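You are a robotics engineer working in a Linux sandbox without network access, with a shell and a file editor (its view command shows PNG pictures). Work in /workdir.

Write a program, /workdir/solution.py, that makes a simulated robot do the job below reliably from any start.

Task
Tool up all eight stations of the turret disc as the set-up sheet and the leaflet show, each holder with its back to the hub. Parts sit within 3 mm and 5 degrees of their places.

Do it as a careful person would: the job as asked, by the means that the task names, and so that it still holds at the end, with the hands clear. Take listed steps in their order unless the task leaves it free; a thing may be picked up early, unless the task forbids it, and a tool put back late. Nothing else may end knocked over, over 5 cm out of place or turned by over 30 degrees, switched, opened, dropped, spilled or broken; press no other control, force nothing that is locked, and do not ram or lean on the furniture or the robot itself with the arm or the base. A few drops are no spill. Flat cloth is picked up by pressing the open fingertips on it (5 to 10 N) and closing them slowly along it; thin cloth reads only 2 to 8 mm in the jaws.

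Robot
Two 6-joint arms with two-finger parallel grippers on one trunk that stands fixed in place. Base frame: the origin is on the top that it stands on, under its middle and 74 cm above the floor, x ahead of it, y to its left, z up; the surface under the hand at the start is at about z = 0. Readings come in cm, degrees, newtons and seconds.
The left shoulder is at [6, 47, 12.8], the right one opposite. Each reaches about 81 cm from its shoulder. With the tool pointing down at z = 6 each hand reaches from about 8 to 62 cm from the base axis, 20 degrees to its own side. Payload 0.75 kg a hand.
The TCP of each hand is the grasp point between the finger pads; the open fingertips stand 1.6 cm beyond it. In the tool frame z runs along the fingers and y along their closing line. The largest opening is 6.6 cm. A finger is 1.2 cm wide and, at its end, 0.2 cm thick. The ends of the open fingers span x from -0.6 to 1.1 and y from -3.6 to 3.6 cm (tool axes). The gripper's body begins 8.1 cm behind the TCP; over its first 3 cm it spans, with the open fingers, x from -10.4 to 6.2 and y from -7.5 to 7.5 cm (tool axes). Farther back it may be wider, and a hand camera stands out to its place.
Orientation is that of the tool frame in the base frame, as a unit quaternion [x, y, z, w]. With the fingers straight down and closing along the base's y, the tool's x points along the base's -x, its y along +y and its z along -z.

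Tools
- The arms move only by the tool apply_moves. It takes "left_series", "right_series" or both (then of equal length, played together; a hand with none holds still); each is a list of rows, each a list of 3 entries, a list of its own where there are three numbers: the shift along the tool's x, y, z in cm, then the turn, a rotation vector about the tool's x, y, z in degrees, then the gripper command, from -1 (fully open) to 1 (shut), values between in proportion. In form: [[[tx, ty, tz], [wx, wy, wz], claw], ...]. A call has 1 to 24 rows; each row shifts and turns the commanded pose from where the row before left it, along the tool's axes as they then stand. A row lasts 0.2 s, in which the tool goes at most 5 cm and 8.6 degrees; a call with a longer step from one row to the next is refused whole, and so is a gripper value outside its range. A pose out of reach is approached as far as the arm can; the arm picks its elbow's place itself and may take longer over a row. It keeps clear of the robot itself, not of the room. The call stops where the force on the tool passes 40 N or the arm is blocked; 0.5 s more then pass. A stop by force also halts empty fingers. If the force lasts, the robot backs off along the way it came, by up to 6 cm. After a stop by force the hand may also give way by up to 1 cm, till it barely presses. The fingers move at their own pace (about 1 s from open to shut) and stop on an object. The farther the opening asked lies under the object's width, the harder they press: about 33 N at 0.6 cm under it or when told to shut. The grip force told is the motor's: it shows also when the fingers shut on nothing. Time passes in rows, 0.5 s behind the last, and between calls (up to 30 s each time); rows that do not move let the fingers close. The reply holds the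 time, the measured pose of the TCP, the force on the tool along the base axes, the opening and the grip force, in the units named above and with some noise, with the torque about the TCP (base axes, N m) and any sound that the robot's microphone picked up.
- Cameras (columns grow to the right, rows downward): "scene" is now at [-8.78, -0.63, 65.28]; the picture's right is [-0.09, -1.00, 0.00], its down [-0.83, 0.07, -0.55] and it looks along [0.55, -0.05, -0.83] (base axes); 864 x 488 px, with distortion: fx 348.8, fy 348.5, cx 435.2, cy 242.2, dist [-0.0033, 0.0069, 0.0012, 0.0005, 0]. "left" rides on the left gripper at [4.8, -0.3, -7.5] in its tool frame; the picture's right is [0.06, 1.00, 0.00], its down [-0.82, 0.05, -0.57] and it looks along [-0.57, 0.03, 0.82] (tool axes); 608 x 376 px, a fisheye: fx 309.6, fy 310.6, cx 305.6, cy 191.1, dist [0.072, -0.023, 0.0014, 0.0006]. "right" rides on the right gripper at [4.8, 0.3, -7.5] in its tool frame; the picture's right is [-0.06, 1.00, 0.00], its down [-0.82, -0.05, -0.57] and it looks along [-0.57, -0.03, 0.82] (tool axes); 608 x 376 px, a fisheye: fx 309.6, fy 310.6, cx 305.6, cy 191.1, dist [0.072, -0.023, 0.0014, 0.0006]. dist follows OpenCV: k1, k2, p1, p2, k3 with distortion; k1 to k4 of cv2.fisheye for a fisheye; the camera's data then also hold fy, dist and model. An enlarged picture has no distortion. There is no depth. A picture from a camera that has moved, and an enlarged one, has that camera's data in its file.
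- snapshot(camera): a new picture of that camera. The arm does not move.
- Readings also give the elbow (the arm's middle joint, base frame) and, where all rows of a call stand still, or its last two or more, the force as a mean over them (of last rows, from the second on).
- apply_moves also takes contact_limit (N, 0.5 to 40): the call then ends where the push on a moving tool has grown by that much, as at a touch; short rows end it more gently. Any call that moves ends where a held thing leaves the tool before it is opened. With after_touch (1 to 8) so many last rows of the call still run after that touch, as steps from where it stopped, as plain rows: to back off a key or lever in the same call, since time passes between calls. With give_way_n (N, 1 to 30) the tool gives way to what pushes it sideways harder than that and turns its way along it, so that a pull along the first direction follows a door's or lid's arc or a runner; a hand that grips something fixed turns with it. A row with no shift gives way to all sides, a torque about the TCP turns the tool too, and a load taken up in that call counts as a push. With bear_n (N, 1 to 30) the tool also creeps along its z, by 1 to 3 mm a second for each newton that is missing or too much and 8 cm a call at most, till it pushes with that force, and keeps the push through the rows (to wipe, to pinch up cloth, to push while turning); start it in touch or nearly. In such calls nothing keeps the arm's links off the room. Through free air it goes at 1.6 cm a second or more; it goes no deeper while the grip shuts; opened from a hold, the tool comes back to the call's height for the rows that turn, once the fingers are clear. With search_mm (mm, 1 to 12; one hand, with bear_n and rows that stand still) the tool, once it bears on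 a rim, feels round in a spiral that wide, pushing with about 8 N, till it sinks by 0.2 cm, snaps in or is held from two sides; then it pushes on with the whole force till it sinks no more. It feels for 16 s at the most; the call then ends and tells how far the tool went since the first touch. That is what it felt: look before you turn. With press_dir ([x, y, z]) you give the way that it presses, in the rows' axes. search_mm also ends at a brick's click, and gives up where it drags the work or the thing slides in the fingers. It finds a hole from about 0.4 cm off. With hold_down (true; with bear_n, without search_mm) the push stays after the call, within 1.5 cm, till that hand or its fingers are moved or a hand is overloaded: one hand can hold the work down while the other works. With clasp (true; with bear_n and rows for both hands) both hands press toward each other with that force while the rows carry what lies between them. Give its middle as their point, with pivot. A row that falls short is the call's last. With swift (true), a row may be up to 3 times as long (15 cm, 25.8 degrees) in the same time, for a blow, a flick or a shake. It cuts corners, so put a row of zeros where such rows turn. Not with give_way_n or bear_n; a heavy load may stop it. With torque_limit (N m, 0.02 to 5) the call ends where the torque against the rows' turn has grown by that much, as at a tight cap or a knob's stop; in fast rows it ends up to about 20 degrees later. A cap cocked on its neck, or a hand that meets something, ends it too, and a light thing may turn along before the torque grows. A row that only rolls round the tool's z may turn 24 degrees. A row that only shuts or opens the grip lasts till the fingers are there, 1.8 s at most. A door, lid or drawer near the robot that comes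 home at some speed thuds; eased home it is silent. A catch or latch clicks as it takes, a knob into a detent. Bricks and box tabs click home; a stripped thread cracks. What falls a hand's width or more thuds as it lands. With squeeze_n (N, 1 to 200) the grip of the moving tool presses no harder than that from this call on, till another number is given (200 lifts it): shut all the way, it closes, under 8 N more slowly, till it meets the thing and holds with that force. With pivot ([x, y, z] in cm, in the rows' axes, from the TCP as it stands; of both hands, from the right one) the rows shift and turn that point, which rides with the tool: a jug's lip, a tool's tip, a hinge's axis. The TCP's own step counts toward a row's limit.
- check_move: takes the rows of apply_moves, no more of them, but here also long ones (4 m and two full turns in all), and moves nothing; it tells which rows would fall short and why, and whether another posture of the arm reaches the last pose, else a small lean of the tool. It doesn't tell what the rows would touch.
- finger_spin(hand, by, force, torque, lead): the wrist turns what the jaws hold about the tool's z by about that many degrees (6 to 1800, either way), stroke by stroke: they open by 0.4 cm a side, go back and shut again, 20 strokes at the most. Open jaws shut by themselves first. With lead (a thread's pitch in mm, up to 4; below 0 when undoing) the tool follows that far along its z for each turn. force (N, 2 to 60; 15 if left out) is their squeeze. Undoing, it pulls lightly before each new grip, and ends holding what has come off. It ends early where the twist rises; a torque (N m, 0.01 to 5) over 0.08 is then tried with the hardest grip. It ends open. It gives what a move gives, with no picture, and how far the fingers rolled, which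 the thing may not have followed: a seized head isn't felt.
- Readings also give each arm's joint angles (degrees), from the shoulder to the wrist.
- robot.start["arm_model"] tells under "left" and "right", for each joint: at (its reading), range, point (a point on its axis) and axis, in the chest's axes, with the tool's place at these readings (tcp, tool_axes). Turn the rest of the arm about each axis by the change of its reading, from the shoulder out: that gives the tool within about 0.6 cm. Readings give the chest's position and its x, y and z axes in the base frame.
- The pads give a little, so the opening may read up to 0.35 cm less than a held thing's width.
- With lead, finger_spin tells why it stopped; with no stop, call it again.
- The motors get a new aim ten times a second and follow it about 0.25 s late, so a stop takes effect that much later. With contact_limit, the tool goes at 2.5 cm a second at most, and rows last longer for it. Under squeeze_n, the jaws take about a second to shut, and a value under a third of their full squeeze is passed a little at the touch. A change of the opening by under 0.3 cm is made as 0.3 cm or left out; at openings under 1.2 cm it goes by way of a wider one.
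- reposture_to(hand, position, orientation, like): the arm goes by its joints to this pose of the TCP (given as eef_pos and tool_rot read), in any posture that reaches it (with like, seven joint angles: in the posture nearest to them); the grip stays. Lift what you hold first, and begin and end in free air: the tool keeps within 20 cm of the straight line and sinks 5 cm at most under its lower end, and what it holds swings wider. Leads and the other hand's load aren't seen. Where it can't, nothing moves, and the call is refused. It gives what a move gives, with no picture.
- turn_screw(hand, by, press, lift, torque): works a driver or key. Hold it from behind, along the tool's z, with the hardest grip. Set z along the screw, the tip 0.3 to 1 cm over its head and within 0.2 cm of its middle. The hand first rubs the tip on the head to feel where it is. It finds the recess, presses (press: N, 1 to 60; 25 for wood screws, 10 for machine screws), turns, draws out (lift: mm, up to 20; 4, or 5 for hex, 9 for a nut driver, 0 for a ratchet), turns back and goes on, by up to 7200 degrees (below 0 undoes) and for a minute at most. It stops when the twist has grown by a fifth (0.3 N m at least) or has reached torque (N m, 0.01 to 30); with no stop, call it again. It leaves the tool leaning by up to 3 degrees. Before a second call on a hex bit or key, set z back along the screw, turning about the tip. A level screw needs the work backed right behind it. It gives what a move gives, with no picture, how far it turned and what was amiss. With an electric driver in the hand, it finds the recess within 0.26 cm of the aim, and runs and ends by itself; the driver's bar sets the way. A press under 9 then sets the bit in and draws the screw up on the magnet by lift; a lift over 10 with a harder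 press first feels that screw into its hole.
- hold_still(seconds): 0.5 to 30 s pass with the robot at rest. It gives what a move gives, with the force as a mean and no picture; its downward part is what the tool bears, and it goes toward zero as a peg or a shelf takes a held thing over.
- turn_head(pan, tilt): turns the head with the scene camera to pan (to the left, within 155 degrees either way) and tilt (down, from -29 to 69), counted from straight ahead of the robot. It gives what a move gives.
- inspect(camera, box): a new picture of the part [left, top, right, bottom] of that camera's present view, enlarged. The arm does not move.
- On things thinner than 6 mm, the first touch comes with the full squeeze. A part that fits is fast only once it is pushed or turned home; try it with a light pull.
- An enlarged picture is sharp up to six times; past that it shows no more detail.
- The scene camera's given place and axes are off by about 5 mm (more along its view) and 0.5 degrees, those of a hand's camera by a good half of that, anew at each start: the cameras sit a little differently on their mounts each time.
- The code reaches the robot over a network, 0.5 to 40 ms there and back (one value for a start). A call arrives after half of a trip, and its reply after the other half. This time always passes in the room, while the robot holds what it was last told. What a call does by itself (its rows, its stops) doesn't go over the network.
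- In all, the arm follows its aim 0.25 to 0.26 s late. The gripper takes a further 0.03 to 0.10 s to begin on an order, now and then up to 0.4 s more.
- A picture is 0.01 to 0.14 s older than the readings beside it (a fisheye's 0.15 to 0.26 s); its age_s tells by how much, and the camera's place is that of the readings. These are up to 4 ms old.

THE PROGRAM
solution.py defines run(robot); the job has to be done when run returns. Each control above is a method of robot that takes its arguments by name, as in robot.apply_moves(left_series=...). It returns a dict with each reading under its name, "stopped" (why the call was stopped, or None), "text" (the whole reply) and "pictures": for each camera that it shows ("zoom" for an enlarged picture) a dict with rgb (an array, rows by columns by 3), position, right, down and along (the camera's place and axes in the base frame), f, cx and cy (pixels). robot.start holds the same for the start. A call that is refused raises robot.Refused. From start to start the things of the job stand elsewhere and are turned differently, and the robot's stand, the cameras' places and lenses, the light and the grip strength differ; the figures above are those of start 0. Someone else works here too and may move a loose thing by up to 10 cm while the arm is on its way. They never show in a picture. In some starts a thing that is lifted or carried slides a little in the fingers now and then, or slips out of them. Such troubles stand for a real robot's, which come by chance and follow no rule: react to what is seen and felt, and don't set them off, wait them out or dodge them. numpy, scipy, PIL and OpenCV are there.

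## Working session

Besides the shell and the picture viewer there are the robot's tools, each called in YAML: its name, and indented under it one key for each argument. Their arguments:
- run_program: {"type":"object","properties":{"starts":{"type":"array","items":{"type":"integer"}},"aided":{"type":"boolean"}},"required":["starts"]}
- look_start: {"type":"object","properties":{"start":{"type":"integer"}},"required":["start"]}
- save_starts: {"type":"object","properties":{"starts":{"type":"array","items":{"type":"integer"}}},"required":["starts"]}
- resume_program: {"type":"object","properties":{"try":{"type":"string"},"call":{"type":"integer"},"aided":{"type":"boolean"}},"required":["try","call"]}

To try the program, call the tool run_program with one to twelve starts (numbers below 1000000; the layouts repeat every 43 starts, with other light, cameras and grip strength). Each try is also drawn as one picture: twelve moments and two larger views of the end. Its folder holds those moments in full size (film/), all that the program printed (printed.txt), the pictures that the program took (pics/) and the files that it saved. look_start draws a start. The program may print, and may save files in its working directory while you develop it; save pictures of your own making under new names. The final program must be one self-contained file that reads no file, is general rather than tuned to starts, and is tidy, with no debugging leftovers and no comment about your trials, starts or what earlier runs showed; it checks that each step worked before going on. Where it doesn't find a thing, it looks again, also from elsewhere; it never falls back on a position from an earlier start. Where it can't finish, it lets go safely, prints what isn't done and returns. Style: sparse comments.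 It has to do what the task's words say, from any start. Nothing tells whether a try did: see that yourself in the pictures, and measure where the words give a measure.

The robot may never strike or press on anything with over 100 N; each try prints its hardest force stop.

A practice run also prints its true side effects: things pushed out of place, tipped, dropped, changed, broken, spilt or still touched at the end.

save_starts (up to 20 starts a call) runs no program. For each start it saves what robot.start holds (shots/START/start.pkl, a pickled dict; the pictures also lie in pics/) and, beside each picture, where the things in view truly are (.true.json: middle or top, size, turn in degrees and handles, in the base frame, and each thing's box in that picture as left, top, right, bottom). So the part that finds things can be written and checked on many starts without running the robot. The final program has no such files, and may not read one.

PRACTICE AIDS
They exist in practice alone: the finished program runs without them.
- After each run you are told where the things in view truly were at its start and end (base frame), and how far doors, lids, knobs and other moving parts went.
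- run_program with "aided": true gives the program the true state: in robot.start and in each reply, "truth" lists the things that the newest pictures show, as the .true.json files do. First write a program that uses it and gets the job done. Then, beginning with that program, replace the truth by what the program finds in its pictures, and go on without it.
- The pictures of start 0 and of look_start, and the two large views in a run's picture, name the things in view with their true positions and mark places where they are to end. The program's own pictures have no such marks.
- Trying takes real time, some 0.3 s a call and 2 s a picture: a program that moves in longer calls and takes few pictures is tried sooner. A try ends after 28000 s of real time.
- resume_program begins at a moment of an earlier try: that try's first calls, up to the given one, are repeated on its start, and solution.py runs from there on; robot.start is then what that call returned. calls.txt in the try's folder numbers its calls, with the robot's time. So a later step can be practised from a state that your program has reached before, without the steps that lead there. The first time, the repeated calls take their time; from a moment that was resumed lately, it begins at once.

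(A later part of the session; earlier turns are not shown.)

run_program:
  starts: [301,302,303,304,305,306,307,308,309,310,311,312]
  aided: true

```text
start 301: the program ran to its end; ended at 1394 s after 1097 calls; force stops 0; side effects: none; picture: runs/040_start301/film.png
truly, at the start (base frame, cm): black turning holder middle [7.6, 22.1, 1.8], turned -159.0 degrees; black turning holder middle [30.0, 18.0, 3.6], turned -90.0 degrees; black turning holder middle [45.3, 26.8, 1.3], turned -84.0 degrees; silver boring holder middle [8.1, 33.1, 3.3], turned -87.0 degrees; silver boring holder middle [30.0, 29.1, 3.9], turned -90.0 degrees; silver boring holder middle [37.0, 29.1, 3.9], turned -90.0 degrees; red station stopper middle [28.9, -56.4, 2.4], turned 138.0 degrees; red station stopper middle [39.8, -35.0, 2.4], turned 64.0 degrees; brass sleeve middle [4.5, -19.8, 1.9], turned -5.0 degrees; brass sleeve middle [14.0, -26.9, 1.9], turned 56.0 degrees; gold spot drill middle [25.5, -39.0, 4.3], turned -90.0 degrees; long reamer middle [32.5, -39.0, 6.2], turned -90.0 degrees; thick black drill middle [32.5, -45.0, 5.7], turned -90.0 degrees; leaflet middle [61.4, 25.2, 13.3], turned -93.0 degrees; set-up sheet middle [57.6, -27.5, 13.3], turned -96.0 degrees
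truly, at the end (base frame, cm): black turning holder middle [40.1, -13.1, 7.0], turned -45.0 degrees; black turning holder middle [40.0, 3.1, 7.0], turned 45.0 degrees; black turning holder middle [20.6, -5.0, 7.0], turned 180.0 degrees; silver boring holder middle [25.1, 1.9, 7.3], turned 135.0 degrees; silver boring holder middle [25.1, -11.9, 7.3], turned -134.0 degrees; silver boring holder middle [41.8, -5.0, 7.3], turned 0.0 degrees; red station stopper middle [32.0, -14.4, 6.4], turned -119.0 degrees; red station stopper middle [32.0, 4.4, 6.4], turned 18.0 degrees; brass sleeve middle [25.1, 1.9, 9.9], turned -16.0 degrees; brass sleeve middle [25.1, -11.8, 9.9], turned -19.0 degrees; gold spot drill middle [25.2, -11.8, 11.5], turned -16.0 degrees; long reamer middle [25.2, 1.9, 13.4], turned 14.0 degrees; thick black drill middle [41.7, -5.0, 12.9], turned 150.0 degrees; set-up sheet middle [57.6, -27.5, 13.3], turned -96.0 degrees
All eight stations are tooled up.

start 302: the program ran to its end; ended at 1175 s after 933 calls; force stops 0; side effects: none; picture: runs/040_start302/film.png
truly, at the start (base frame, cm): black turning holder middle [19.0, 33.5, 1.8], turned -25.0 degrees; black turning holder middle [35.0, 23.0, 3.6], turned -90.0 degrees; black turning holder middle [51.1, 38.1, 1.8], turned 158.0 degrees; silver boring holder middle [28.0, 34.1, 3.9], turned -90.0 degrees; silver boring holder middle [35.0, 34.1, 3.9], turned -90.0 degrees; silver boring holder middle [42.0, 34.1, 3.9], turned -90.0 degrees; red station stopper middle [23.0, -18.0, 2.4], turned 113.0 degrees; red station stopper middle [39.0, -17.3, 2.4], turned -29.0 degrees; brass sleeve middle [47.1, -30.5, 1.9], turned 132.0 degrees; brass sleeve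 middle [30.5, -15.0, 1.9], turned -41.0 degrees; gold spot drill middle [30.5, -34.0, 4.3], turned -90.0 degrees; long reamer middle [37.5, -34.0, 6.2], turned -90.0 degrees; thick black drill middle [37.5, -40.0, 5.7], turned -90.0 degrees; set-up sheet middle [61.4, -24.3, 13.3], turned -92.0 degrees; leaflet middle [66.3, 26.1, 13.3], turned -89.0 degrees
truly, at the end (base frame, cm): black turning holder middle [25.6, 0.0, 7.0], turned 180.0 degrees; black turning holder middle [45.1, 8.1, 7.0], turned 45.0 degrees; black turning holder middle [45.0, -8.0, 7.0], turned -45.0 degrees; silver boring holder middle [30.1, -6.9, 7.3], turned -135.0 degrees; silver boring holder middle [46.8, 0.0, 7.3], turned 0.0 degrees; silver boring holder middle [30.0, 6.9, 7.3], turned 135.0 degrees; red station stopper middle [37.0, 9.4, 6.4], turned 114.0 degrees; red station stopper middle [37.0, -9.4, 6.4], turned 166.0 degrees; brass sleeve middle [30.1, 6.8, 9.9], turned 50.0 degrees; brass sleeve middle [30.2, -6.8, 9.9], turned 49.0 degrees; gold spot drill middle [30.2, -6.8, 11.5], turned -18.0 degrees; long reamer middle [30.1, 6.8, 13.4], turned 1.0 degrees; thick black drill middle [46.7, 0.0, 12.9], turned -30.0 degrees
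All eight stations are tooled up.

start 303: the program ran to its end; ended at 1080 s after 708 calls; force stops 0; side effects: none; picture: runs/040_start303/film.png
truly, at the start (base frame, cm): black turning holder middle [6.1, 11.0, 1.8], turned -122.0 degrees; black turning holder middle [30.0, 28.0, 3.6], turned -90.0 degrees; black turning holder middle [30.1, 53.5, 1.3], turned 142.0 degrees; silver boring holder middle [4.1, 19.1, 3.3], turned 32.0 degrees; silver boring holder middle [30.0, 39.1, 3.9], turned -90.0 degrees; silver boring holder middle [37.0, 39.1, 3.9], turned -90.0 degrees; red station stopper middle [19.6, -14.0, 1.5], turned 83.0 degrees; red station stopper middle [40.2, -10.1, 2.4], turned 55.0 degrees; brass sleeve middle [14.5, 1.1, 1.9], turned -122.0 degrees; brass sleeve middle [43.9, -26.4, 1.9], turned -174.0 degrees; gold spot drill middle [25.5, -29.0, 4.3], turned -90.0 degrees; long reamer middle [32.5, -29.0, 6.2], turned -90.0 degrees; thick black drill middle [32.5, -35.0, 5.7], turned -90.0 degrees; set-up sheet middle [58.3, -16.8, 13.3], turned -90.0 degrees; masking tape middle [63.0, -51.0, 1.3], turned -90.0 degrees; leaflet middle [55.1, 38.5, 13.3], turned -87.0 degrees
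truly, at the end (base frame, cm): black turning holder middle [20.6, 5.0, 7.0], turned 180.0 degrees; black turning holder middle [37.7, 22.3, 1.4], turned 33.0 degrees; black turning holder middle [40.0, 13.1, 7.0], turned 45.0 degrees; silver boring holder middle [4.1, 19.1, 3.3], turned 32.0 degrees; silver boring holder middle [30.0, 39.1, 3.9], turned -90.0 degrees; silver boring holder middle [37.0, 39.1, 3.9], turned -90.0 degrees; red station stopper middle [19.6, -14.0, 1.5], turned 83.0 degrees; red station stopper middle [40.2, -10.1, 2.4], turned 55.0 degrees; brass sleeve middle [14.5, 1.1, 1.9], turned -122.0 degrees; brass sleeve middle [43.9, -26.4, 1.9], turned -174.0 degrees; gold spot drill middle [25.5, -29.0, 4.3], turned -90.0 degrees; long reamer middle [32.5, -29.0, 6.2], turned -90.0 degrees; thick black drill middle [32.5, -35.0, 5.7], turned -90.0 degrees; leaflet middle [55.1, 38.5, 13.3], turned -87.0 degrees
Not done: the black holder of station 4.
Not done: the silver holder of station 2.
Not done: the silver holder of station 5.
Not done: the silver holder of station 8.
Not done: the red stopper of station 3.
Not done: the red stopper of station 7.
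Not done: the brass sleeve of station 2.
Not done: the brass sleeve of station 8.
Not done: the gold drill of station 2.
Not done: the reamer of station 8.
Not done: the black drill of station 5.
Stopped because the black holder is not where it was.

start 304: the program ran to its end; ended at 1334 s after 1026 calls; force stops 0; side effects: none; picture: runs/040_start304/film.png
truly, at the start (base frame, cm): black turning holder middle [11.5, 14.3, 1.8], turned 152.0 degrees; black turning holder middle [35.0, 18.0, 3.6], turned -90.0 degrees; black turning holder middle [38.0, 42.6, 1.3], turned 67.0 degrees; silver boring holder middle [28.0, 29.1, 3.9], turned -90.0 degrees; silver boring holder middle [35.0, 29.1, 3.9], turned -90.0 degrees; silver boring holder middle [42.0, 29.1, 3.9], turned -90.0 degrees; red station stopper middle [49.3, -32.9, 2.4], turned 135.0 degrees; red station stopper middle [35.6, -51.4, 2.4], turned 83.0 degrees; brass sleeve middle [17.0, -37.2, 1.9], turned 60.0 degrees; brass sleeve middle [16.0, -15.7, 1.9], turned 69.0 degrees; gold spot drill middle [30.5, -39.0, 4.3], turned -90.0 degrees; long reamer middle [37.5, -39.0, 6.2], turned -90.0 degrees; thick black drill middle [37.5, -45.0, 5.7], turned -90.0 degrees; set-up sheet middle [65.6, -26.8, 13.3], turned -95.0 degrees; leaflet middle [59.9, 19.1, 13.3], turned -86.0 degrees
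truly, at the end (base frame, cm): black turning holder middle [45.0, -13.1, 7.0], turned -45.0 degrees; black turning holder middle [45.1, 3.0, 7.0], turned 45.0 degrees; black turning holder middle [25.6, -5.0, 7.0], turned -180.0 degrees; silver boring holder middle [30.1, 1.9, 7.3], turned 135.0 degrees; silver boring holder middle [30.1, -11.9, 7.3], turned -135.0 degrees; silver boring holder middle [46.8, -5.0, 7.3], turned 0.0 degrees; red station stopper middle [37.0, 4.4, 6.4], turned 164.0 degrees; red station stopper middle [37.0, -14.4, 6.4], turned 128.0 degrees; brass sleeve middle [30.1, -11.9, 9.9], turned 134.0 degrees; brass sleeve middle [30.2, 1.8, 9.9], turned -7.0 degrees; gold spot drill middle [30.2, -11.9, 11.5], turned -9.0 degrees; long reamer middle [30.1, 1.8, 13.4], turned 51.0 degrees; thick black drill middle [46.7, -5.0, 12.9], turned 167.0 degrees
All eight stations are tooled up.

start 305: the program ran to its end; ended at 1268 s after 1046 calls; force stops 2, the hardest at 44 N; side effects: none; picture: runs/040_start305/film.png
truly, at the start (base frame, cm): black turning holder middle [15.3, 31.6, 1.3], turned 53.0 degrees; black turning holder middle [30.0, 23.0, 3.6], turned -90.0 degrees; black turning holder middle [37.0, 23.0, 3.6], turned -90.0 degrees; silver boring holder middle [29.2, 42.9, 3.3], turned 87.0 degrees; silver boring holder middle [30.0, 34.1, 3.9], turned -90.0 degrees; silver boring holder middle [37.0, 34.1, 3.9], turned -90.0 degrees; red station stopper middle [17.8, -22.9, 2.4], turned 81.0 degrees; red station stopper middle [44.0, -33.8, 2.4], turned -51.0 degrees; brass sleeve middle [17.7, -13.7, 1.9], turned -14.0 degrees; brass sleeve middle [33.0, -17.6, 1.9], turned -26.0 degrees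; gold spot drill middle [25.5, -34.0, 4.3], turned -90.0 degrees; long reamer middle [32.5, -34.0, 6.2], turned -90.0 degrees; thick black drill middle [32.5, -40.0, 5.7], turned -90.0 degrees; leaflet middle [58.4, 22.7, 13.3], turned -84.0 degrees; set-up sheet middle [60.2, -25.1, 13.3], turned -96.0 degrees
truly, at the end (base frame, cm): black turning holder middle [40.0, -8.0, 7.0], turned -45.0 degrees; black turning holder middle [40.1, 8.0, 7.0], turned 45.0 degrees; black turning holder middle [20.6, 0.0, 7.0], turned -180.0 degrees; silver boring holder middle [25.1, -6.9, 7.3], turned -135.0 degrees; silver boring holder middle [41.8, 0.0, 7.3], turned 0.0 degrees; silver boring holder middle [25.1, 6.9, 7.3], turned 135.0 degrees; red station stopper middle [32.0, 9.4, 6.4], turned -169.0 degrees; red station stopper middle [32.0, -9.4, 6.4], turned -20.0 degrees; brass sleeve middle [25.2, -6.8, 9.9], turned -120.0 degrees; brass sleeve middle [25.1, 6.9, 9.9], turned 144.0 degrees; gold spot drill middle [25.2, -6.8, 11.5], turned 137.0 degrees; long reamer middle [25.1, 6.9, 13.4], turned -129.0 degrees; thick black drill middle [41.7, 0.0, 12.9], turned -90.0 degrees
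All eight stations are tooled up.

start 306: the program ran to its end; ended at 1032 s after 670 calls; force stops 0; side effects: none; picture: runs/040_start306/film.png
truly, at the start (base frame, cm): black turning holder middle [31.8, 52.1, 1.8], turned 126.0 degrees; black turning holder middle [35.0, 23.0, 3.6], turned -90.0 degrees; black turning holder middle [49.1, 30.6, 1.8], turned -86.0 degrees; silver boring holder middle [6.2, 26.4, 3.3], turned 58.0 degrees; silver boring holder middle [35.0, 34.1, 3.9], turned -90.0 degrees; silver boring holder middle [42.0, 34.1, 3.9], turned -90.0 degrees; red station stopper middle [16.8, -17.4, 2.4], turned -125.0 degrees; red station stopper middle [24.1, -14.6, 2.4], turned -2.0 degrees; brass sleeve middle [50.6, 15.1, 1.9], turned 174.0 degrees; brass sleeve middle [21.6, -27.4, 1.9], turned -67.0 degrees; gold spot drill middle [30.5, -34.0, 4.3], turned -90.0 degrees; long reamer middle [37.5, -34.0, 6.2], turned -90.0 degrees; thick black drill middle [37.5, -40.0, 5.7], turned -90.0 degrees; set-up sheet middle [60.9, -23.8, 13.3], turned -89.0 degrees; leaflet middle [67.0, 23.4, 13.3], turned -92.0 degrees
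truly, at the end (base frame, cm): black turning holder middle [45.1, -8.0, 7.0], turned -44.0 degrees; black turning holder middle [25.6, 0.0, 7.0], turned 180.0 degrees; black turning holder middle [57.9, 22.4, 3.1], turned 7.0 degrees; silver boring holder middle [6.2, 26.4, 3.3], turned 58.0 degrees; silver boring holder middle [35.0, 34.1, 3.9], turned -90.0 degrees; silver boring holder middle [42.0, 34.1, 3.9], turned -90.0 degrees; red station stopper middle [16.8, -17.4, 2.4], turned -125.0 degrees; red station stopper middle [24.1, -14.6, 2.4], turned -2.0 degrees; brass sleeve middle [54.3, 9.0, 1.2], turned -22.0 degrees; brass sleeve middle [21.6, -27.4, 1.9], turned -67.0 degrees; gold spot drill middle [30.5, -34.0, 4.3], turned -90.0 degrees; long reamer middle [37.5, -34.0, 6.2], turned -90.0 degrees; thick black drill middle [37.5, -40.0, 5.7], turned -90.0 degrees
Not done: the black holder of station 6.
Not done: the silver holder of station 2.
Not done: the silver holder of station 5.
Not done: the silver holder of station 8.
Not done: the red stopper of station 3.
Not done: the red stopper of station 7.
Not done: the brass sleeve of station 2.
Not done: the brass sleeve of station 8.
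Not done: the gold drill of station 2.
Not done: the reamer of station 8.
Not done: the black drill of station 5.
Stopped because no black holder was found.

start 307: the program ran to its end; ended at 1692 s after 1210 calls; force stops 0; side effects: none; picture: runs/040_start307/film.png
truly, at the start (base frame, cm): black turning holder middle [20.3, 30.2, 1.8], turned 39.0 degrees; black turning holder middle [35.0, 13.0, 3.6], turned -90.0 degrees; black turning holder middle [52.6, 9.8, 3.8], turned 163.0 degrees; silver boring holder middle [15.8, 25.6, 3.3], turned 158.0 degrees; silver boring holder middle [35.0, 24.1, 3.9], turned -90.0 degrees; silver boring holder middle [49.9, 22.4, 3.3], turned 170.0 degrees; red station stopper middle [25.3, -46.5, 2.4], turned -43.0 degrees; red station stopper middle [49.4, -22.3, 2.4], turned 102.0 degrees; brass sleeve middle [20.1, -19.9, 1.9], turned -85.0 degrees; brass sleeve middle [48.7, -37.4, 1.9], turned 54.0 degrees; gold spot drill middle [30.5, -44.0, 4.3], turned -90.0 degrees; long reamer middle [37.5, -44.0, 6.2], turned -90.0 degrees; thick black drill middle [37.5, -50.0, 5.7], turned -90.0 degrees; set-up sheet middle [65.6, -32.0, 13.3], turned -87.0 degrees; leaflet middle [65.3, 19.7, 13.3], turned -90.0 degrees
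truly, at the end (base frame, cm): black turning holder middle [25.6, -10.0, 7.0], turned 180.0 degrees; black turning holder middle [45.0, -18.0, 7.0], turned -45.0 degrees; black turning holder middle [45.0, -2.0, 7.0], turned 45.0 degrees; silver boring holder middle [46.8, -10.0, 7.3], turned 0.0 degrees; silver boring holder middle [30.1, -3.1, 7.3], turned 135.0 degrees; silver boring holder middle [30.1, -16.9, 7.3], turned -135.0 degrees; red station stopper middle [37.0, -19.4, 6.4], turned 47.0 degrees; red station stopper middle [37.0, -0.6, 6.4], turned 101.0 degrees; brass sleeve middle [30.2, -3.1, 9.9], turned -11.0 degrees; brass sleeve middle [30.2, -16.9, 9.9], turned -82.0 degrees; gold spot drill middle [30.1, -16.9, 11.5], turned 75.0 degrees; long reamer middle [30.2, -3.1, 13.4], turned -106.0 degrees; thick black drill middle [46.7, -10.0, 12.9], turned 42.0 degrees
All eight stations are tooled up.

start 308: the program ran to its end; ended at 1165 s after 922 calls; force stops 0; side effects: none; picture: runs/040_start308/film.png
truly, at the start (base frame, cm): black turning holder middle [15.5, 2.3, 1.8], turned -139.0 degrees; black turning holder middle [35.0, 23.0, 3.6], turned -90.0 degrees; black turning holder middle [44.8, 25.1, 3.7], turned -157.0 degrees; silver boring holder middle [10.1, 10.8, 3.3], turned 128.0 degrees; silver boring holder middle [35.0, 34.1, 3.9], turned -90.0 degrees; silver boring holder middle [51.1, 38.0, 3.3], turned -98.0 degrees; red station stopper middle [40.6, -44.6, 2.4], turned -153.0 degrees; red station stopper middle [51.3, -31.1, 2.4], turned 135.0 degrees; brass sleeve middle [13.1, -31.5, 1.9], turned 61.0 degrees; brass sleeve middle [41.9, -27.6, 1.9], turned -113.0 degrees; gold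 spot drill middle [30.5, -34.0, 4.3], turned -90.0 degrees; long reamer middle [37.5, -34.0, 6.2], turned -90.0 degrees; thick black drill middle [37.5, -40.0, 5.7], turned -90.0 degrees; set-up sheet middle [65.9, -24.8, 13.3], turned -93.0 degrees; leaflet middle [65.6, 23.5, 13.3], turned -92.0 degrees; masking tape middle [68.0, -56.0, 1.3], turned -90.0 degrees
truly, at the end (base frame, cm): black turning holder middle [45.1, -8.0, 7.0], turned -45.0 degrees; black turning holder middle [45.1, 8.0, 7.0], turned 45.0 degrees; black turning holder middle [25.6, 0.0, 7.0], turned 180.0 degrees; silver boring holder middle [30.1, -6.9, 7.3], turned -135.0 degrees; silver boring holder middle [30.0, 6.9, 7.3], turned 134.0 degrees; silver boring holder middle [46.8, 0.0, 7.3], turned 0.0 degrees; red station stopper middle [37.0, -9.4, 6.4], turned 26.0 degrees; red station stopper middle [37.0, 9.4, 6.4], turned 149.0 degrees; brass sleeve middle [30.2, -6.9, 9.9], turned -62.0 degrees; brass sleeve middle [30.1, 6.8, 9.9], turned 144.0 degrees; gold spot drill middle [30.2, -6.8, 11.5], turned 52.0 degrees; long reamer middle [30.1, 6.8, 13.4], turned 164.0 degrees; thick black drill middle [46.7, 0.0, 12.9], turned 149.0 degrees
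All eight stations are tooled up.

start 309: the program ran to its end; ended at 1554 s after 1196 calls; force stops 0; side effects: none; picture: runs/040_start309/film.png
truly, at the start (base frame, cm): black turning holder middle [8.9, 31.4, 1.8], turned -129.0 degrees; black turning holder middle [35.0, 13.0, 3.6], turned -90.0 degrees; black turning holder middle [50.5, 27.7, 1.3], turned 65.0 degrees; silver boring holder middle [28.0, 24.1, 3.9], turned -90.0 degrees; silver boring holder middle [35.0, 24.1, 3.9], turned -90.0 degrees; silver boring holder middle [51.2, 11.5, 3.3], turned -38.0 degrees; red station stopper middle [50.6, -25.5, 2.4], turned 126.0 degrees; red station stopper middle [48.4, -44.1, 2.4], turned -104.0 degrees; brass sleeve middle [51.8, -19.0, 1.9], turned 130.0 degrees; brass sleeve middle [37.8, -54.6, 1.9], turned -180.0 degrees; gold spot drill middle [30.5, -44.0, 4.3], turned -90.0 degrees; long reamer middle [37.5, -44.0, 6.2], turned -90.0 degrees; thick black drill middle [37.5, -50.0, 5.7], turned -90.0 degrees; leaflet middle [66.2, 12.4, 13.3], turned -88.0 degrees
truly, at the end (base frame, cm): black turning holder middle [45.0, -2.0, 7.0], turned 45.0 degrees; black turning holder middle [45.0, -18.0, 7.0], turned -45.0 degrees; black turning holder middle [25.6, -10.0, 7.0], turned -180.0 degrees; silver boring holder middle [30.1, -3.1, 7.3], turned 135.0 degrees; silver boring holder middle [46.8, -10.0, 7.3], turned -1.0 degrees; silver boring holder middle [30.1, -16.9, 7.3], turned -135.0 degrees; red station stopper middle [37.0, -19.4, 6.4], turned 66.0 degrees; brass sleeve middle [30.1, -3.1, 9.9], turned -124.0 degrees; brass sleeve middle [30.2, -16.9, 9.9], turned 166.0 degrees; gold spot drill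 middle [30.1, -16.9, 11.5], turned -74.0 degrees; long reamer middle [30.1, -3.1, 13.4], turned -104.0 degrees; thick black drill middle [46.8, -10.0, 12.9], turned 105.0 degrees
All eight stations are tooled up.

start 310: the program ran to its end; ended at 1435 s after 1157 calls; force stops 0; side effects: none; picture: runs/040_start310/film.png
truly, at the start (base frame, cm): black turning holder middle [14.8, 21.0, 1.8], turned -56.0 degrees; black turning holder middle [30.0, 28.0, 3.6], turned -90.0 degrees; black turning holder middle [45.9, 34.8, 1.8], turned 61.0 degrees; silver boring holder middle [7.8, 26.4, 3.3], turned 112.0 degrees; silver boring holder middle [30.0, 39.1, 3.9], turned -90.0 degrees; silver boring holder middle [44.6, 19.7, 3.3], turned 176.0 degrees; red station stopper middle [41.9, -9.6, 2.4], turned 73.0 degrees; red station stopper middle [5.7, -30.4, 2.4], turned -168.0 degrees; brass sleeve middle [20.4, -15.3, 1.9], turned 29.0 degrees; brass sleeve middle [41.0, -30.1, 1.9], turned -96.0 degrees; gold spot drill middle [25.5, -29.0, 4.3], turned -90.0 degrees; long reamer middle [32.5, -29.0, 6.2], turned -90.0 degrees; thick black drill middle [32.5, -35.0, 5.7], turned -90.0 degrees; set-up sheet middle [58.4, -21.7, 13.3], turned -89.0 degrees; leaflet middle [61.7, 33.3, 13.3], turned -91.0 degrees
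truly, at the end (base frame, cm): black turning holder middle [20.6, 5.0, 7.0], turned -180.0 degrees; black turning holder middle [40.1, 13.0, 7.0], turned 45.0 degrees; black turning holder middle [40.0, -3.0, 7.0], turned -44.0 degrees; silver boring holder middle [25.1, 11.9, 7.3], turned 135.0 degrees; silver boring holder middle [25.1, -1.9, 7.3], turned -135.0 degrees; silver boring holder middle [41.8, 5.0, 7.3], turned 0.0 degrees; red station stopper middle [32.0, -4.4, 6.4], turned -107.0 degrees; red station stopper middle [32.0, 14.4, 6.4], turned -173.0 degrees; brass sleeve middle [25.2, -1.8, 9.9], turned 11.0 degrees; brass sleeve middle [25.2, 11.8, 9.9], turned 19.0 degrees; gold spot drill middle [25.2, -1.8, 11.5], turned 76.0 degrees; long reamer middle [25.2, 11.9, 13.4], turned 4.0 degrees; thick black drill middle [41.7, 5.0, 12.9], turned -38.0 degrees; leaflet middle [61.7, 33.3, 13.3], turned -91.0 degrees
All eight stations are tooled up.

start 311: the program ran to its end; ended at 1976 s after 1448 calls; force stops 0; side effects: none; picture: runs/040_start311/film.png
truly, at the start (base frame, cm): black turning holder middle [19.4, 28.8, 1.8], turned -140.0 degrees; black turning holder middle [35.0, 23.0, 3.6], turned -90.0 degrees; black turning holder middle [51.7, 29.0, 1.8], turned 104.0 degrees; silver boring holder middle [17.8, 36.4, 2.2], turned 48.0 degrees; silver boring holder middle [35.0, 34.1, 3.9], turned -90.0 degrees; silver boring holder middle [50.7, 13.9, 3.3], turned 68.0 degrees; red station stopper middle [21.0, -15.2, 2.4], turned 61.0 degrees; red station stopper middle [19.6, -9.2, 2.4], turned -153.0 degrees; brass sleeve middle [18.3, 6.5, 1.9], turned 100.0 degrees; brass sleeve middle [23.2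, -37.5, 1.9], turned -78.0 degrees; gold spot drill middle [30.5, -34.0, 4.3], turned -90.0 degrees; long reamer middle [37.5, -34.0, 6.2], turned -90.0 degrees; thick black drill middle [37.5, -40.0, 5.7], turned -90.0 degrees; set-up sheet middle [64.4, -22.8, 13.3], turned -91.0 degrees; leaflet middle [66.6, 23.4, 13.3], turned -90.0 degrees
truly, at the end (base frame, cm): black turning holder middle [25.6, 0.0, 7.0], turned 180.0 degrees; black turning holder middle [45.1, -8.0, 7.0], turned -45.0 degrees; black turning holder middle [45.0, 8.0, 7.0], turned 45.0 degrees; silver boring holder middle [30.1, -6.9, 7.3], turned -135.0 degrees; silver boring holder middle [46.8, 0.0, 7.3], turned 0.0 degrees; silver boring holder middle [57.9, 12.9, 2.2], turned -82.0 degrees; red station stopper middle [37.0, -9.4, 6.4], turned 139.0 degrees; red station stopper middle [37.0, 9.4, 6.4], turned -137.0 degrees; brass sleeve middle [23.1, 1.1, 1.9], turned -74.0 degrees; brass sleeve middle [30.2, -6.9, 9.9], turned -76.0 degrees; gold spot drill middle [30.5, -34.0, 4.3], turned -90.0 degrees; long reamer middle [37.5, -34.0, 6.2], turned -90.0 degrees; thick black drill middle [37.5, -40.0, 5.7], turned -90.0 degrees
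Not done: the brass sleeve of station 8.
Not done: the gold drill of station 2.
Not done: the reamer of station 8.
Not done: the black drill of station 5.
Stopped because no hand can take the brass sleeve where it lies.

start 312: the program ran to its end; ended at 1293 s after 870 calls; force stops 1, the hardest at 40 N; side effects: none; picture: runs/040_start312/film.png
truly, at the start (base frame, cm): black turning holder middle [20.1, 21.2, 1.8], turned 170.0 degrees; black turning holder middle [35.0, 13.0, 3.6], turned -90.0 degrees; black turning holder middle [42.0, 13.0, 3.6], turned -90.0 degrees; silver boring holder middle [15.4, 31.7, 3.3], turned 13.0 degrees; silver boring holder middle [35.0, 24.1, 3.9], turned -90.0 degrees; silver boring holder middle [49.5, 9.0, 3.3], turned 39.0 degrees; red station stopper middle [30.5, 4.9, 2.4], turned -135.0 degrees; red station stopper middle [21.9, -13.0, 2.4], turned 12.0 degrees; brass sleeve middle [25.6, -47.8, 1.9], turned 33.0 degrees; brass sleeve middle [40.7, -57.6, 1.9], turned -72.0 degrees; gold spot drill middle [30.5, -44.0, 4.3], turned -90.0 degrees; long reamer middle [37.5, -44.0, 6.2], turned -90.0 degrees; thick black drill middle [37.5, -50.0, 5.7], turned -90.0 degrees; leaflet middle [65.0, 7.6, 13.3], turned -89.0 degrees; set-up sheet middle [65.3, -37.4, 13.3], turned -89.0 degrees
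truly, at the end (base frame, cm): black turning holder middle [45.1, -1.9, 7.0], turned 45.0 degrees; black turning holder middle [45.1, -18.0, 7.0], turned -45.0 degrees; black turning holder middle [25.6, -10.0, 7.0], turned 180.0 degrees; silver boring holder middle [30.1, -3.1, 7.3], turned 135.0 degrees; silver boring holder middle [46.8, -10.0, 7.3], turned 0.0 degrees; silver boring holder middle [55.2, -8.1, 1.8], turned 40.0 degrees; red station stopper middle [30.5, 4.9, 2.4], turned -135.0 degrees; red station stopper middle [30.5, -38.0, 3.0], turned 176.0 degrees; brass sleeve middle [25.6, -47.8, 1.9], turned 33.0 degrees; brass sleeve middle [40.7, -57.6, 1.9], turned -72.0 degrees; gold spot drill middle [30.5, -44.0, 4.3], turned -90.0 degrees; long reamer middle [37.5, -44.0, 6.2], turned -90.0 degrees; thick black drill middle [37.5, -50.0, 5.7], turned -90.0 degrees
Not done: the silver holder of station 2.
Not done: the red stopper of station 3.
Not done: the red stopper of station 7.
Not done: the brass sleeve of station 2.
Not done: the brass sleeve of station 8.
Not done: the gold drill of station 2.
Not done: the reamer of station 8.
Not done: the black drill of station 5.
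Stopped because the right hand missed the silver holder.
```

```bash
cd /workdir; for s in 301 302 304 305 307 308 309 310; do echo "== $s"; tmp/lg 040_start$s 'INJECT\|TROUBLE\|found' 200 | grep -v "on purpose" | awk '/INJECT/{f=1} f' | cut -c1-150; done
```

```text
== 301
[258 c193 p45] INJECT BLK [31.5 16.1 14.4]
[273 c213 p50] found BLK 50 at [30.4 17.6 3.6], ln 1, yaw -91
[514 c402 p76] INJECT SLV [31.1 26.1 9.8]
[529 c422 p81] found SLV 44 at [30.4 28.7 3.9], ln 0, yaw -91
[579 c442 p83] INJECT SLV [28.2 11.8 24.7]
[609 c471 p91] found SLV 43 at [30.9 10.2 3.4], ln 180, yaw 106
[660 c488 p93] INJECT SLV [24.5 6.2 19.1]
[695 c523 p102] found SLV 28 at [13.9 9.7 2.2], ln 91, yaw -136
[996 c735 p133] TROUBLE the red stopper is not where it was 
[1006 c750 p137] found red stopper 15 at [28.4 -56.8 2.3], ln 179, yaw -0
[1026 c765 p139] INJECT red stopper [35.1 -41.5 18.5]
[1038 c782 p143] found red stopper 13 at [42.9 -56.5 1.4], ln 86, yaw 91
== 302
[508 c369 p70] INJECT SLV [30.6 24.1 12.8]
[520 c386 p74] found SLV 34 at [28.8 26.1 5.8], ln 90, yaw -124
[852 c652 p114] INJECT brass sleeve [47.3 -25.7 11.5]
[866 c672 p119] found brass sleeve 15 at [42.5 -34.5 1.8], ln 179, yaw 0
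[988 c763 p131] INJECT gold drill [31.2 -31.6 17.]
[1004 c783 p136] found gold drill 3 at [30.3 -34.2 4.3], ln 0, yaw -0
== 304
[607 c429 p77] INJECT SLV [40.4 10. 17.7]
[629 c455 p84] found SLV 24 at [48.1 13.9 3.3], ln 180, yaw 76
[674 c475 p86] INJECT SLV [35.5 27.1 12.2]
[687 c492 p90] found SLV 37 at [34.6 29. 4.], ln 0, yaw -90
[760 c549 p99] INJECT SLV [48.4 13.4 20.]
[775 c569 p104] found SLV 25 at [48.1 13.9 3.3], ln 180, yaw 76
[803 c585 p106] INJECT SLV [44.8 16. 22.1]
[819 c602 p110] found SLV 22 at [47.8 14.1 3.3], ln 180, yaw 77
[859 c619 p112] INJECT SLV [39.5 9. 16.1]
[884 c648 p120] found SLV 26 at [47.8 13.1 3.3], ln 180, yaw 76
== 305
[421 c327 p64] INJECT SLV [34.5 25.1 17.1]
[433 c344 p68] found SLV 16 at [45.4 28.1 1.5], ln 89, yaw 90
[554 c425 p81] TROUBLE the left arm stopped: stopped in row 4 (left hand): the force on the tool passed its limit at 44 N (the readings are from after
[569 c440 p83] TROUBLE the left arm stopped: stopped in row 4 (left hand): the force on the tool passed its limit at 40 N (the readings are from after
[588 c459 p85] TROUBLE the SLV had to be laid down 
[599 c474 p89] found SLV 22 at [24.8 54. 1.7], ln 90, yaw -45
[624 c489 p91] INJECT SLV [29.4 34.6 11.1]
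[638 c506 p95] found SLV 23 at [27.7 43.1 1.9], ln 90, yaw 144
[762 c591 p107] INJECT red stopper [21.6 -18.8 11.7]
[785 c620 p115] found red stopper 26 at [15.2 -19.6 1.4], ln 86, yaw 107
[812 c640 p117] INJECT red stopper [43.5 -31.1 8.3]
[825 c657 p121] found red stopper 23 at [40.5 -45.3 0.9], ln 75, yaw 85
[845 c672 p123] INJECT red stopper [38.8 -32.3 9.]
[862 c695 p129] found red stopper 31 at [45. -28.5 0.8], ln 76, yaw -105
== 307
[649 c419 p76] INJECT SLV [54.3 32.9 13.6]
[661 c433 p79] found SLV 30 at [51.1 36.6 1.8], ln 91, yaw 149
[854 c567 p98] INJECT SLV [28.5 15. 14.7]
[876 c587 p102] found SLV 35 at [28.7 14.5 4.], ln 1, yaw -27
[1098 c748 p125] INJECT brass sleeve [29.5 -5. 14.9]
[1129 c779 p132] found brass sleeve 22 at [24.5 4. 1.1], ln 82, yaw -28
[1454 c1037 p168] INJECT black drill [48.8 -32.1 13.6]
[1469 c1054 p172] found black drill 33 at [48.3 -33.3 0.9], ln 90, yaw 79
[1497 c1069 p174] INJECT black drill [45.5 -19.8 15.8]
[1520 c1098 p182] found black drill 8 at [46.4 -19.6 5.2], ln 1, yaw 0
[1543 c1103 p183] TROUBLE the black drill is not where it was 
[1614 c1167 p201] found black drill 12 at [60.5 -65.2 0.9], ln 90, yaw 44
== 308
[522 c396 p85] INJECT SLV [36.1 33.9 14.1]
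[536 c416 p90] found SLV 26 at [36.2 34.2 4.4], ln 8, yaw -87
[616 c462 p98] TROUBLE the SLV is not where it was 
[685 c523 p116] found SLV 37 at [52. 37.5 3.4], ln 0, yaw -98
== 309
[200 c132 p35] INJECT BLK [50.5 26.8 7.5]
[212 c146 p38] found BLK 48 at [51. 28.1 1.2], ln 42, yaw 64
[419 c303 p60] INJECT BLK [12.5 13.4 10.2]
[431 c320 p64] found BLK 37 at [12.7 19. 1.4], ln 91, yaw -83
[577 c412 p76] INJECT SLV [30.8 -3.1 14.5]
[680 c507 p102] found SLV 21 at [8.1 -9.7 2.], ln 90, yaw 4
[735 c529 p104] INJECT SLV [29.6 21.6 15.]
[745 c543 p107] found SLV 41 at [28.5 24.3 3.9], ln 0, yaw -99
[1010 c724 p133] INJECT SLV [31.2 10.1 15.4]
[1093 c802 p155] found SLV 26 at [5.6 22.2 1.7], ln 90, yaw 48
== 310
[514 c380 p70] INJECT SLV [44. 18.6 15.4]
[530 c400 p75] found SLV 39 at [43.9 19.3 3.4], ln 0, yaw 176
[730 c558 p98] INJECT red stopper [11.7 -22.5 13.2]
[746 c578 p103] found red stopper 24 at [19.1 -37.6 1.4], ln 76, yaw -85
[904 c709 p122] INJECT brass sleeve [39.8 -21.2 13.9]
[917 c729 p127] found brass sleeve 19 at [46.6 -22.4 1.2], ln 84, yaw 87
[1074 c861 p146] INJECT reamer [33.3 -19. 18.8]
[1088 c878 p150] found reamer 3 at [24.9 -29.2 6.2], ln 0, yaw 0
[1104 c886 p152] TROUBLE the reamer is not where it was 
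[1172 c948 p170] found reamer 31 at [27. -30.4 4.3], ln 84, yaw -91
[1201 c963 p172] TROUBLE the right arm stopped: stopped in row 8 (right hand): the held thing left the tool; the commanded pose is now the measured on
[1213 c979 p176] found reamer 35 at [13.4 -28.6 0.6], ln 90, yaw -142
[1331 c1069 p188] INJECT black drill [40.1 -24.9 12.5]
[1346 c1086 p192] found black drill 28 at [42.4 -35.1 0.9], ln 90, yaw 31
```

```bash
cd /workdir; for s in 303 306; do echo "== $s"; tmp/lg 040_start$s 'INJECT\|TROUBLE\|found\|see loose\|PLAN' 200 | grep -v "on purpose" | awk '/INJECT/{f=1} f' | cut -c1-190 | head -42; done
```

```text
== 303
[209 c141 p36] INJECT BLK [34.1 20.6 13.]
[225 c161 p41] found BLK 64 at [36.8 21.4 0.8], ln 44, yaw 32
[225 c161 p41] PLAN BLK 6 at [29.5 53.7 1.5], ln 42, yaw 140 cost 1.1 left w3.6 lean42 c0.5
[254 c165 p42] see loose 0.75 163 34.6 d[0.13 -0.07 -0.14][-0.6 0.4 1.2] true black [30.1, 53.5, 1.3] y142.0 t42
[263 c174 p43] PLAN BLK 6 at [29.6 53.4 6.], ln 42, yaw 141 cost 0.8 left
[291 c202 p48] PLAN BLK 1 at [5.8 10.9 1.8], ln 90, yaw -120 cost 10.4 left w4.4 lean30 c5.1 > right w3.6 lean98 c0.7
[308 c207 p49] see loose 0.7 211 34.4 d[-0.03 -0.02 -0.04][-0.4 -0.5 -1.6] true black [6.1, 11.0, 1.8] y-122.0 t90
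[320 c218 p50] INJECT BLK [29. 23.7 13.4]
[336 c238 p55] found BLK 51 at [22.8 20.1 1.6], ln 90, yaw 166
[336 c238 p55] PLAN BLK 1 at [22.8 20.1 1.6], ln 90, yaw 166 cost 10.1 left w4.4 lean1 c4.6 > right w3.6 lean62 c0.4
[371 c242 p56] see loose 0.68 195 34.5 d[0.04 -0.05 0.12][-1. 0.1 -0.2] true black [23.0, 20.2, 1.8] y165.0 t90
[383 c253 p57] INJECT BLK [32.4 28.4 12.6]
[399 c273 p62] found BLK 45 at [21.7 18.3 1.7], ln 90, yaw -171
[399 c273 p62] PLAN BLK 1 at [21.7 18.3 1.7], ln 90, yaw -171 cost 8.9 left w4.4 lean1 c3.4 > right w3.6 lean62 c0.4
[433 c277 p63] see loose 0.67 189 32.0 d[-0.07 -0.16 -0.01][-1.3 0.6 -0.5] true black [21.8, 18.3, 1.8] y-172.0 t90
[443 c286 p64] PLAN BLK 1 at [18.7 19.8 4.5], ln 91, yaw -171 cost 5.5 left > right w3.6 lean62 c0.4
[480 c313 p67] PLAN BLK 1 at [16.9 0.4 12.8], ln 61, yaw 8 cost 1.3 right
[508 c339 p72] PLAN BLK 4 at [36.8 21.4 0.8], ln 44, yaw 32 cost 11.6 left w3.0 lean46 c5.7 > right w3.6 lean70 c0.5
[526 c346 p73] see loose 0.5 141 21.2 d[0.74 -0.65 0.13][0.7 -0.2 0.9] true black [37.0, 21.3, 1.4] y30.0 t45
[526 c346 p73] PLAN BLK 4 at [37.5 20.8 1.], ln 44, yaw 33 NONE
[526 c346 p73] TROUBLE no hand can take the BLK where it lies 
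[589 c406 p91] found BLK 40 at [36.8 21.4 1.6], ln 42, yaw 31
[589 c406 p91] PLAN BLK 4 at [36.8 21.4 1.6], ln 42, yaw 31 cost 10.2 left w3.0 lean48 c4.3 > right w3.6 lean70 c0.5
[628 c412 p92] see loose 0.75 144 31.9 d[0.21 -0.35 0.02][0.6 2.2 -1.7] true black [37.0, 21.3, 1.4] y30.0 t45
[638 c421 p93] PLAN BLK 4 at [37.1 21.3 6.], ln 46, yaw 34 cost 6.0 left > right w3.6 lean75 c0.7
[640 c423 p93] INJECT BLK [35.2 20.1 20.3]
[664 c455 p102] found BLK 18 at [35.4 19.8 1.1], ln 81, yaw -111
[664 c455 p102] PLAN BLK 4 at [35.4 19.8 1.1], ln 81, yaw -111 cost 9.3 left w3.0 lean11 c2.3 > right w1.2 lean51 c0.7
[698 c459 p103] see loose 0.2 113 7.1 d[0.79 -0.18 0.][0.4 0.5 -25.2] true black [37.7, 22.3, 1.4] y33.0 t53
[698 c459 p103] TROUBLE the BLK is not where it was 
[759 c519 p121] found BLK 15 at [37. 23.2 2.], ln 73, yaw 40
[759 c519 p121] PLAN BLK 4 at [37. 23.2 2.], ln 73, yaw 40 cost 9.9 left w3.0 lean17 c3.0 > right w1.2 lean31 c0.5
[795 c525 p122] see loose 0.28 160 11.4 d[0.28 -0.7 -0.02][-0. -0.3 14.5] true black [37.7, 22.3, 1.4] y33.0 t53
[795 c525 p122] TROUBLE the BLK is not where it was 
[808 c543 p127] found BLK 22 at [38.6 22.7 4.1], ln 143, yaw 37
[808 c543 p127] PLAN BLK 4 at [38.6 22.7 4.1], ln 143, yaw 37 cost 7.9 left w3.6 lean18 c1.4 > right w3.6 lean96 c0.5
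[834 c547 p128] see loose 0.29 147 9.7 d[-0.35 -0.12 -0.19][-0.2 -1.6 -1.4] true black [37.7, 22.3, 1.4] y33.0 t53
[834 c547 p128] TROUBLE the BLK is not where it was 
[889 c607 p146] found BLK 15 at [37.4 23.1 1.8], ln 90, yaw 50
[889 c607 p146] PLAN BLK 4 at [37.4 23.1 1.8], ln 90, yaw 50 cost 9.4 left w3.0 lean0 c2.5 > right w1.2 lean44 c0.6
[930 c614 p147] see loose 0.26 153 10.3 d[-0.48 0.86 0.][-0.2 0.2 -17.2] true black [37.7, 22.3, 1.4] y33.0 t53
[930 c614 p147] TROUBLE the BLK is not where it was 
== 306
[225 c144 p36] INJECT BLK [34.7 15.4 12.3]
[241 c167 p42] found BLK 45 at [30.8 15.9 1.8], ln 90, yaw 12
[241 c167 p42] PLAN BLK 1 at [49.4 29.8 1.8], ln 90, yaw -86 cost 6.3 left w4.4 lean15 c2.2 > right w3.6 lean74 c0.5
[276 c171 p43] see loose 0.62 191 30.3 d[-0.14 -0.16 -0.01][0.4 -1.2 0.1] true black [49.1, 30.6, 1.8] y-86.0 t90
[286 c180 p44] PLAN BLK 1 at [49. 29.5 6.1], ln 91, yaw -88 cost 4.1 left > right w3.6 lean72 c0.4
[289 c182 p44] INJECT BLK [52.3 9.3 26.]
[315 c209 p50] found BLK 11 at [57.6 21.3 3.5], ln 87, yaw -4
[315 c209 p50] PLAN BLK 1 at [30.8 15.9 1.8], ln 90, yaw 12 cost 6.4 left w4.4 lean15 c2.1 > right w3.6 lean74 c0.6
[334 c213 p51] see loose 0.75 150 32.1 d[-0. 0.05 -0.07][0.9 -0.2 0.] true black [30.6, 16.8, 1.8] y13.0 t90
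[344 c222 p52] PLAN BLK 1 at [30.7 16. 6.1], ln 91, yaw 12 cost 4.3 left > right w3.6 lean74 c0.6
[374 c247 p55] PLAN BLK 1 at [14.9 2.7 15.], ln 71, yaw -6 cost 0.1 right
[410 c279 p60] PLAN BLK 4 at [32.3 51.5 1.7], ln 89, yaw 125 cost 7.4 left w3.0 lean31 c1.3 > right w3.6 lean25 c0.5
[426 c286 p61] see loose 0.7 175 32.0 d[0.15 -0.11 0.07][-0.3 0.8 0.7] true black [31.8, 52.1, 1.8] y126.0 t90
[435 c295 p62] PLAN BLK 4 at [32.4 51.1 6.3], ln 90, yaw 126 cost 6.0 left > right w3.6 lean25 c0.5
[471 c321 p65] PLAN BLK 4 at [21.8 2.6 16.1], ln 16, yaw 40 cost 1.7 right
[493 c344 p70] PLAN BLK 6 at [57.6 21.3 3.5], ln 87, yaw -4 cost 8.8 left w3.0 lean26 c1.7 > right w3.6 lean76 c0.6
[510 c352 p71] see loose 0.36 142 0 d[1.85 0.37 -0.05][1. -0.2 -2.] true black [57.9, 22.4, 3.1] y7.0 t90
[510 c352 p71] TROUBLE the BLK is not where it was 
[579 c413 p89] found BLK 10 at [57.1 21.2 3.6], ln 89, yaw -38
[579 c413 p89] PLAN BLK 6 at [57.1 21.2 3.6], ln 89, yaw -38 cost 8.6 left w3.0 lean29 c1.3 > right w3.6 lean54 c0.7
[620 c420 p90] see loose 0.31 152 7.4 d[-0.05 0.01 -0.][-0.7 0.5 -2.2] true black [57.9, 22.4, 3.1] y7.0 t90
[620 c420 p90] TROUBLE the BLK is not where it was 
[629 c432 p93] found BLK 16 at [56.6 21.2 3.8], ln 90, yaw 22
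[629 c432 p93] PLAN BLK 6 at [56.6 21.2 3.8], ln 90, yaw 22 cost 8.5 left w3.0 lean29 c1.3 > right w3.6 lean54 c0.7
[653 c436 p94] see loose 0.35 151 10.1 d[-0.01 -0. -0.1][-1. -0.4 -1.3] true black [57.9, 22.4, 3.1] y7.0 t90
[653 c436 p94] TROUBLE the BLK is not where it was 
[722 c497 p112] found BLK 12 at [56.6 21.2 3.8], ln 90, yaw -163
[722 c497 p112] PLAN BLK 6 at [56.6 21.2 3.8], ln 90, yaw -163 cost 8.5 left w3.0 lean32 c1.3 > right w3.6 lean54 c0.7
[764 c504 p113] see loose 0.34 154 10.2 d[-0.02 0.02 -0.02][-0.8 0.2 -0.5] true black [57.9, 22.4, 3.1] y7.0 t90
[764 c504 p113] TROUBLE the BLK is not where it was 
[774 c516 p116] found BLK 21 at [57.8 21.3 4.6], ln 90, yaw 5
[774 c516 p116] PLAN BLK 6 at [57.8 21.3 4.6], ln 90, yaw 5 cost 8.5 left w3.0 lean39 c1.4 > right w3.6 lean72 c0.6
[795 c520 p117] see loose 0.35 182 9.2 d[0.22 0.06 -0.1][-0.6 0.1 1.1] true black [57.9, 22.4, 3.1] y7.0 t90
[795 c520 p117] TROUBLE the BLK is not where it was 
[865 c581 p135] found BLK 11 at [57.1 21.7 0.4], ln 6, yaw -96
[865 c581 p135] PLAN BLK 6 at [57.1 21.7 0.4], ln 6, yaw -96 NONE
[865 c581 p135] TROUBLE no hand can take the BLK where it lies 
[912 c601 p140] found BLK 16 at [57.7 21.4 4.1], ln 104, yaw 42
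[912 c601 p140] PLAN BLK 6 at [57.7 21.4 4.1], ln 104, yaw 42 cost 8.8 left w3.0 lean32 c1.6 > right w3.6 lean76 c0.7
[938 c606 p141] see loose 0.29 151 0 d[1.55 3.35 -0.7][-43.2 -45.8 -159.8] true black [57.9, 22.4, 3.1] y7.0 t90
[938 c606 p141] TROUBLE the BLK is not where it was 
[1004 c666 p159] TROUBLE no BLK was found 
```

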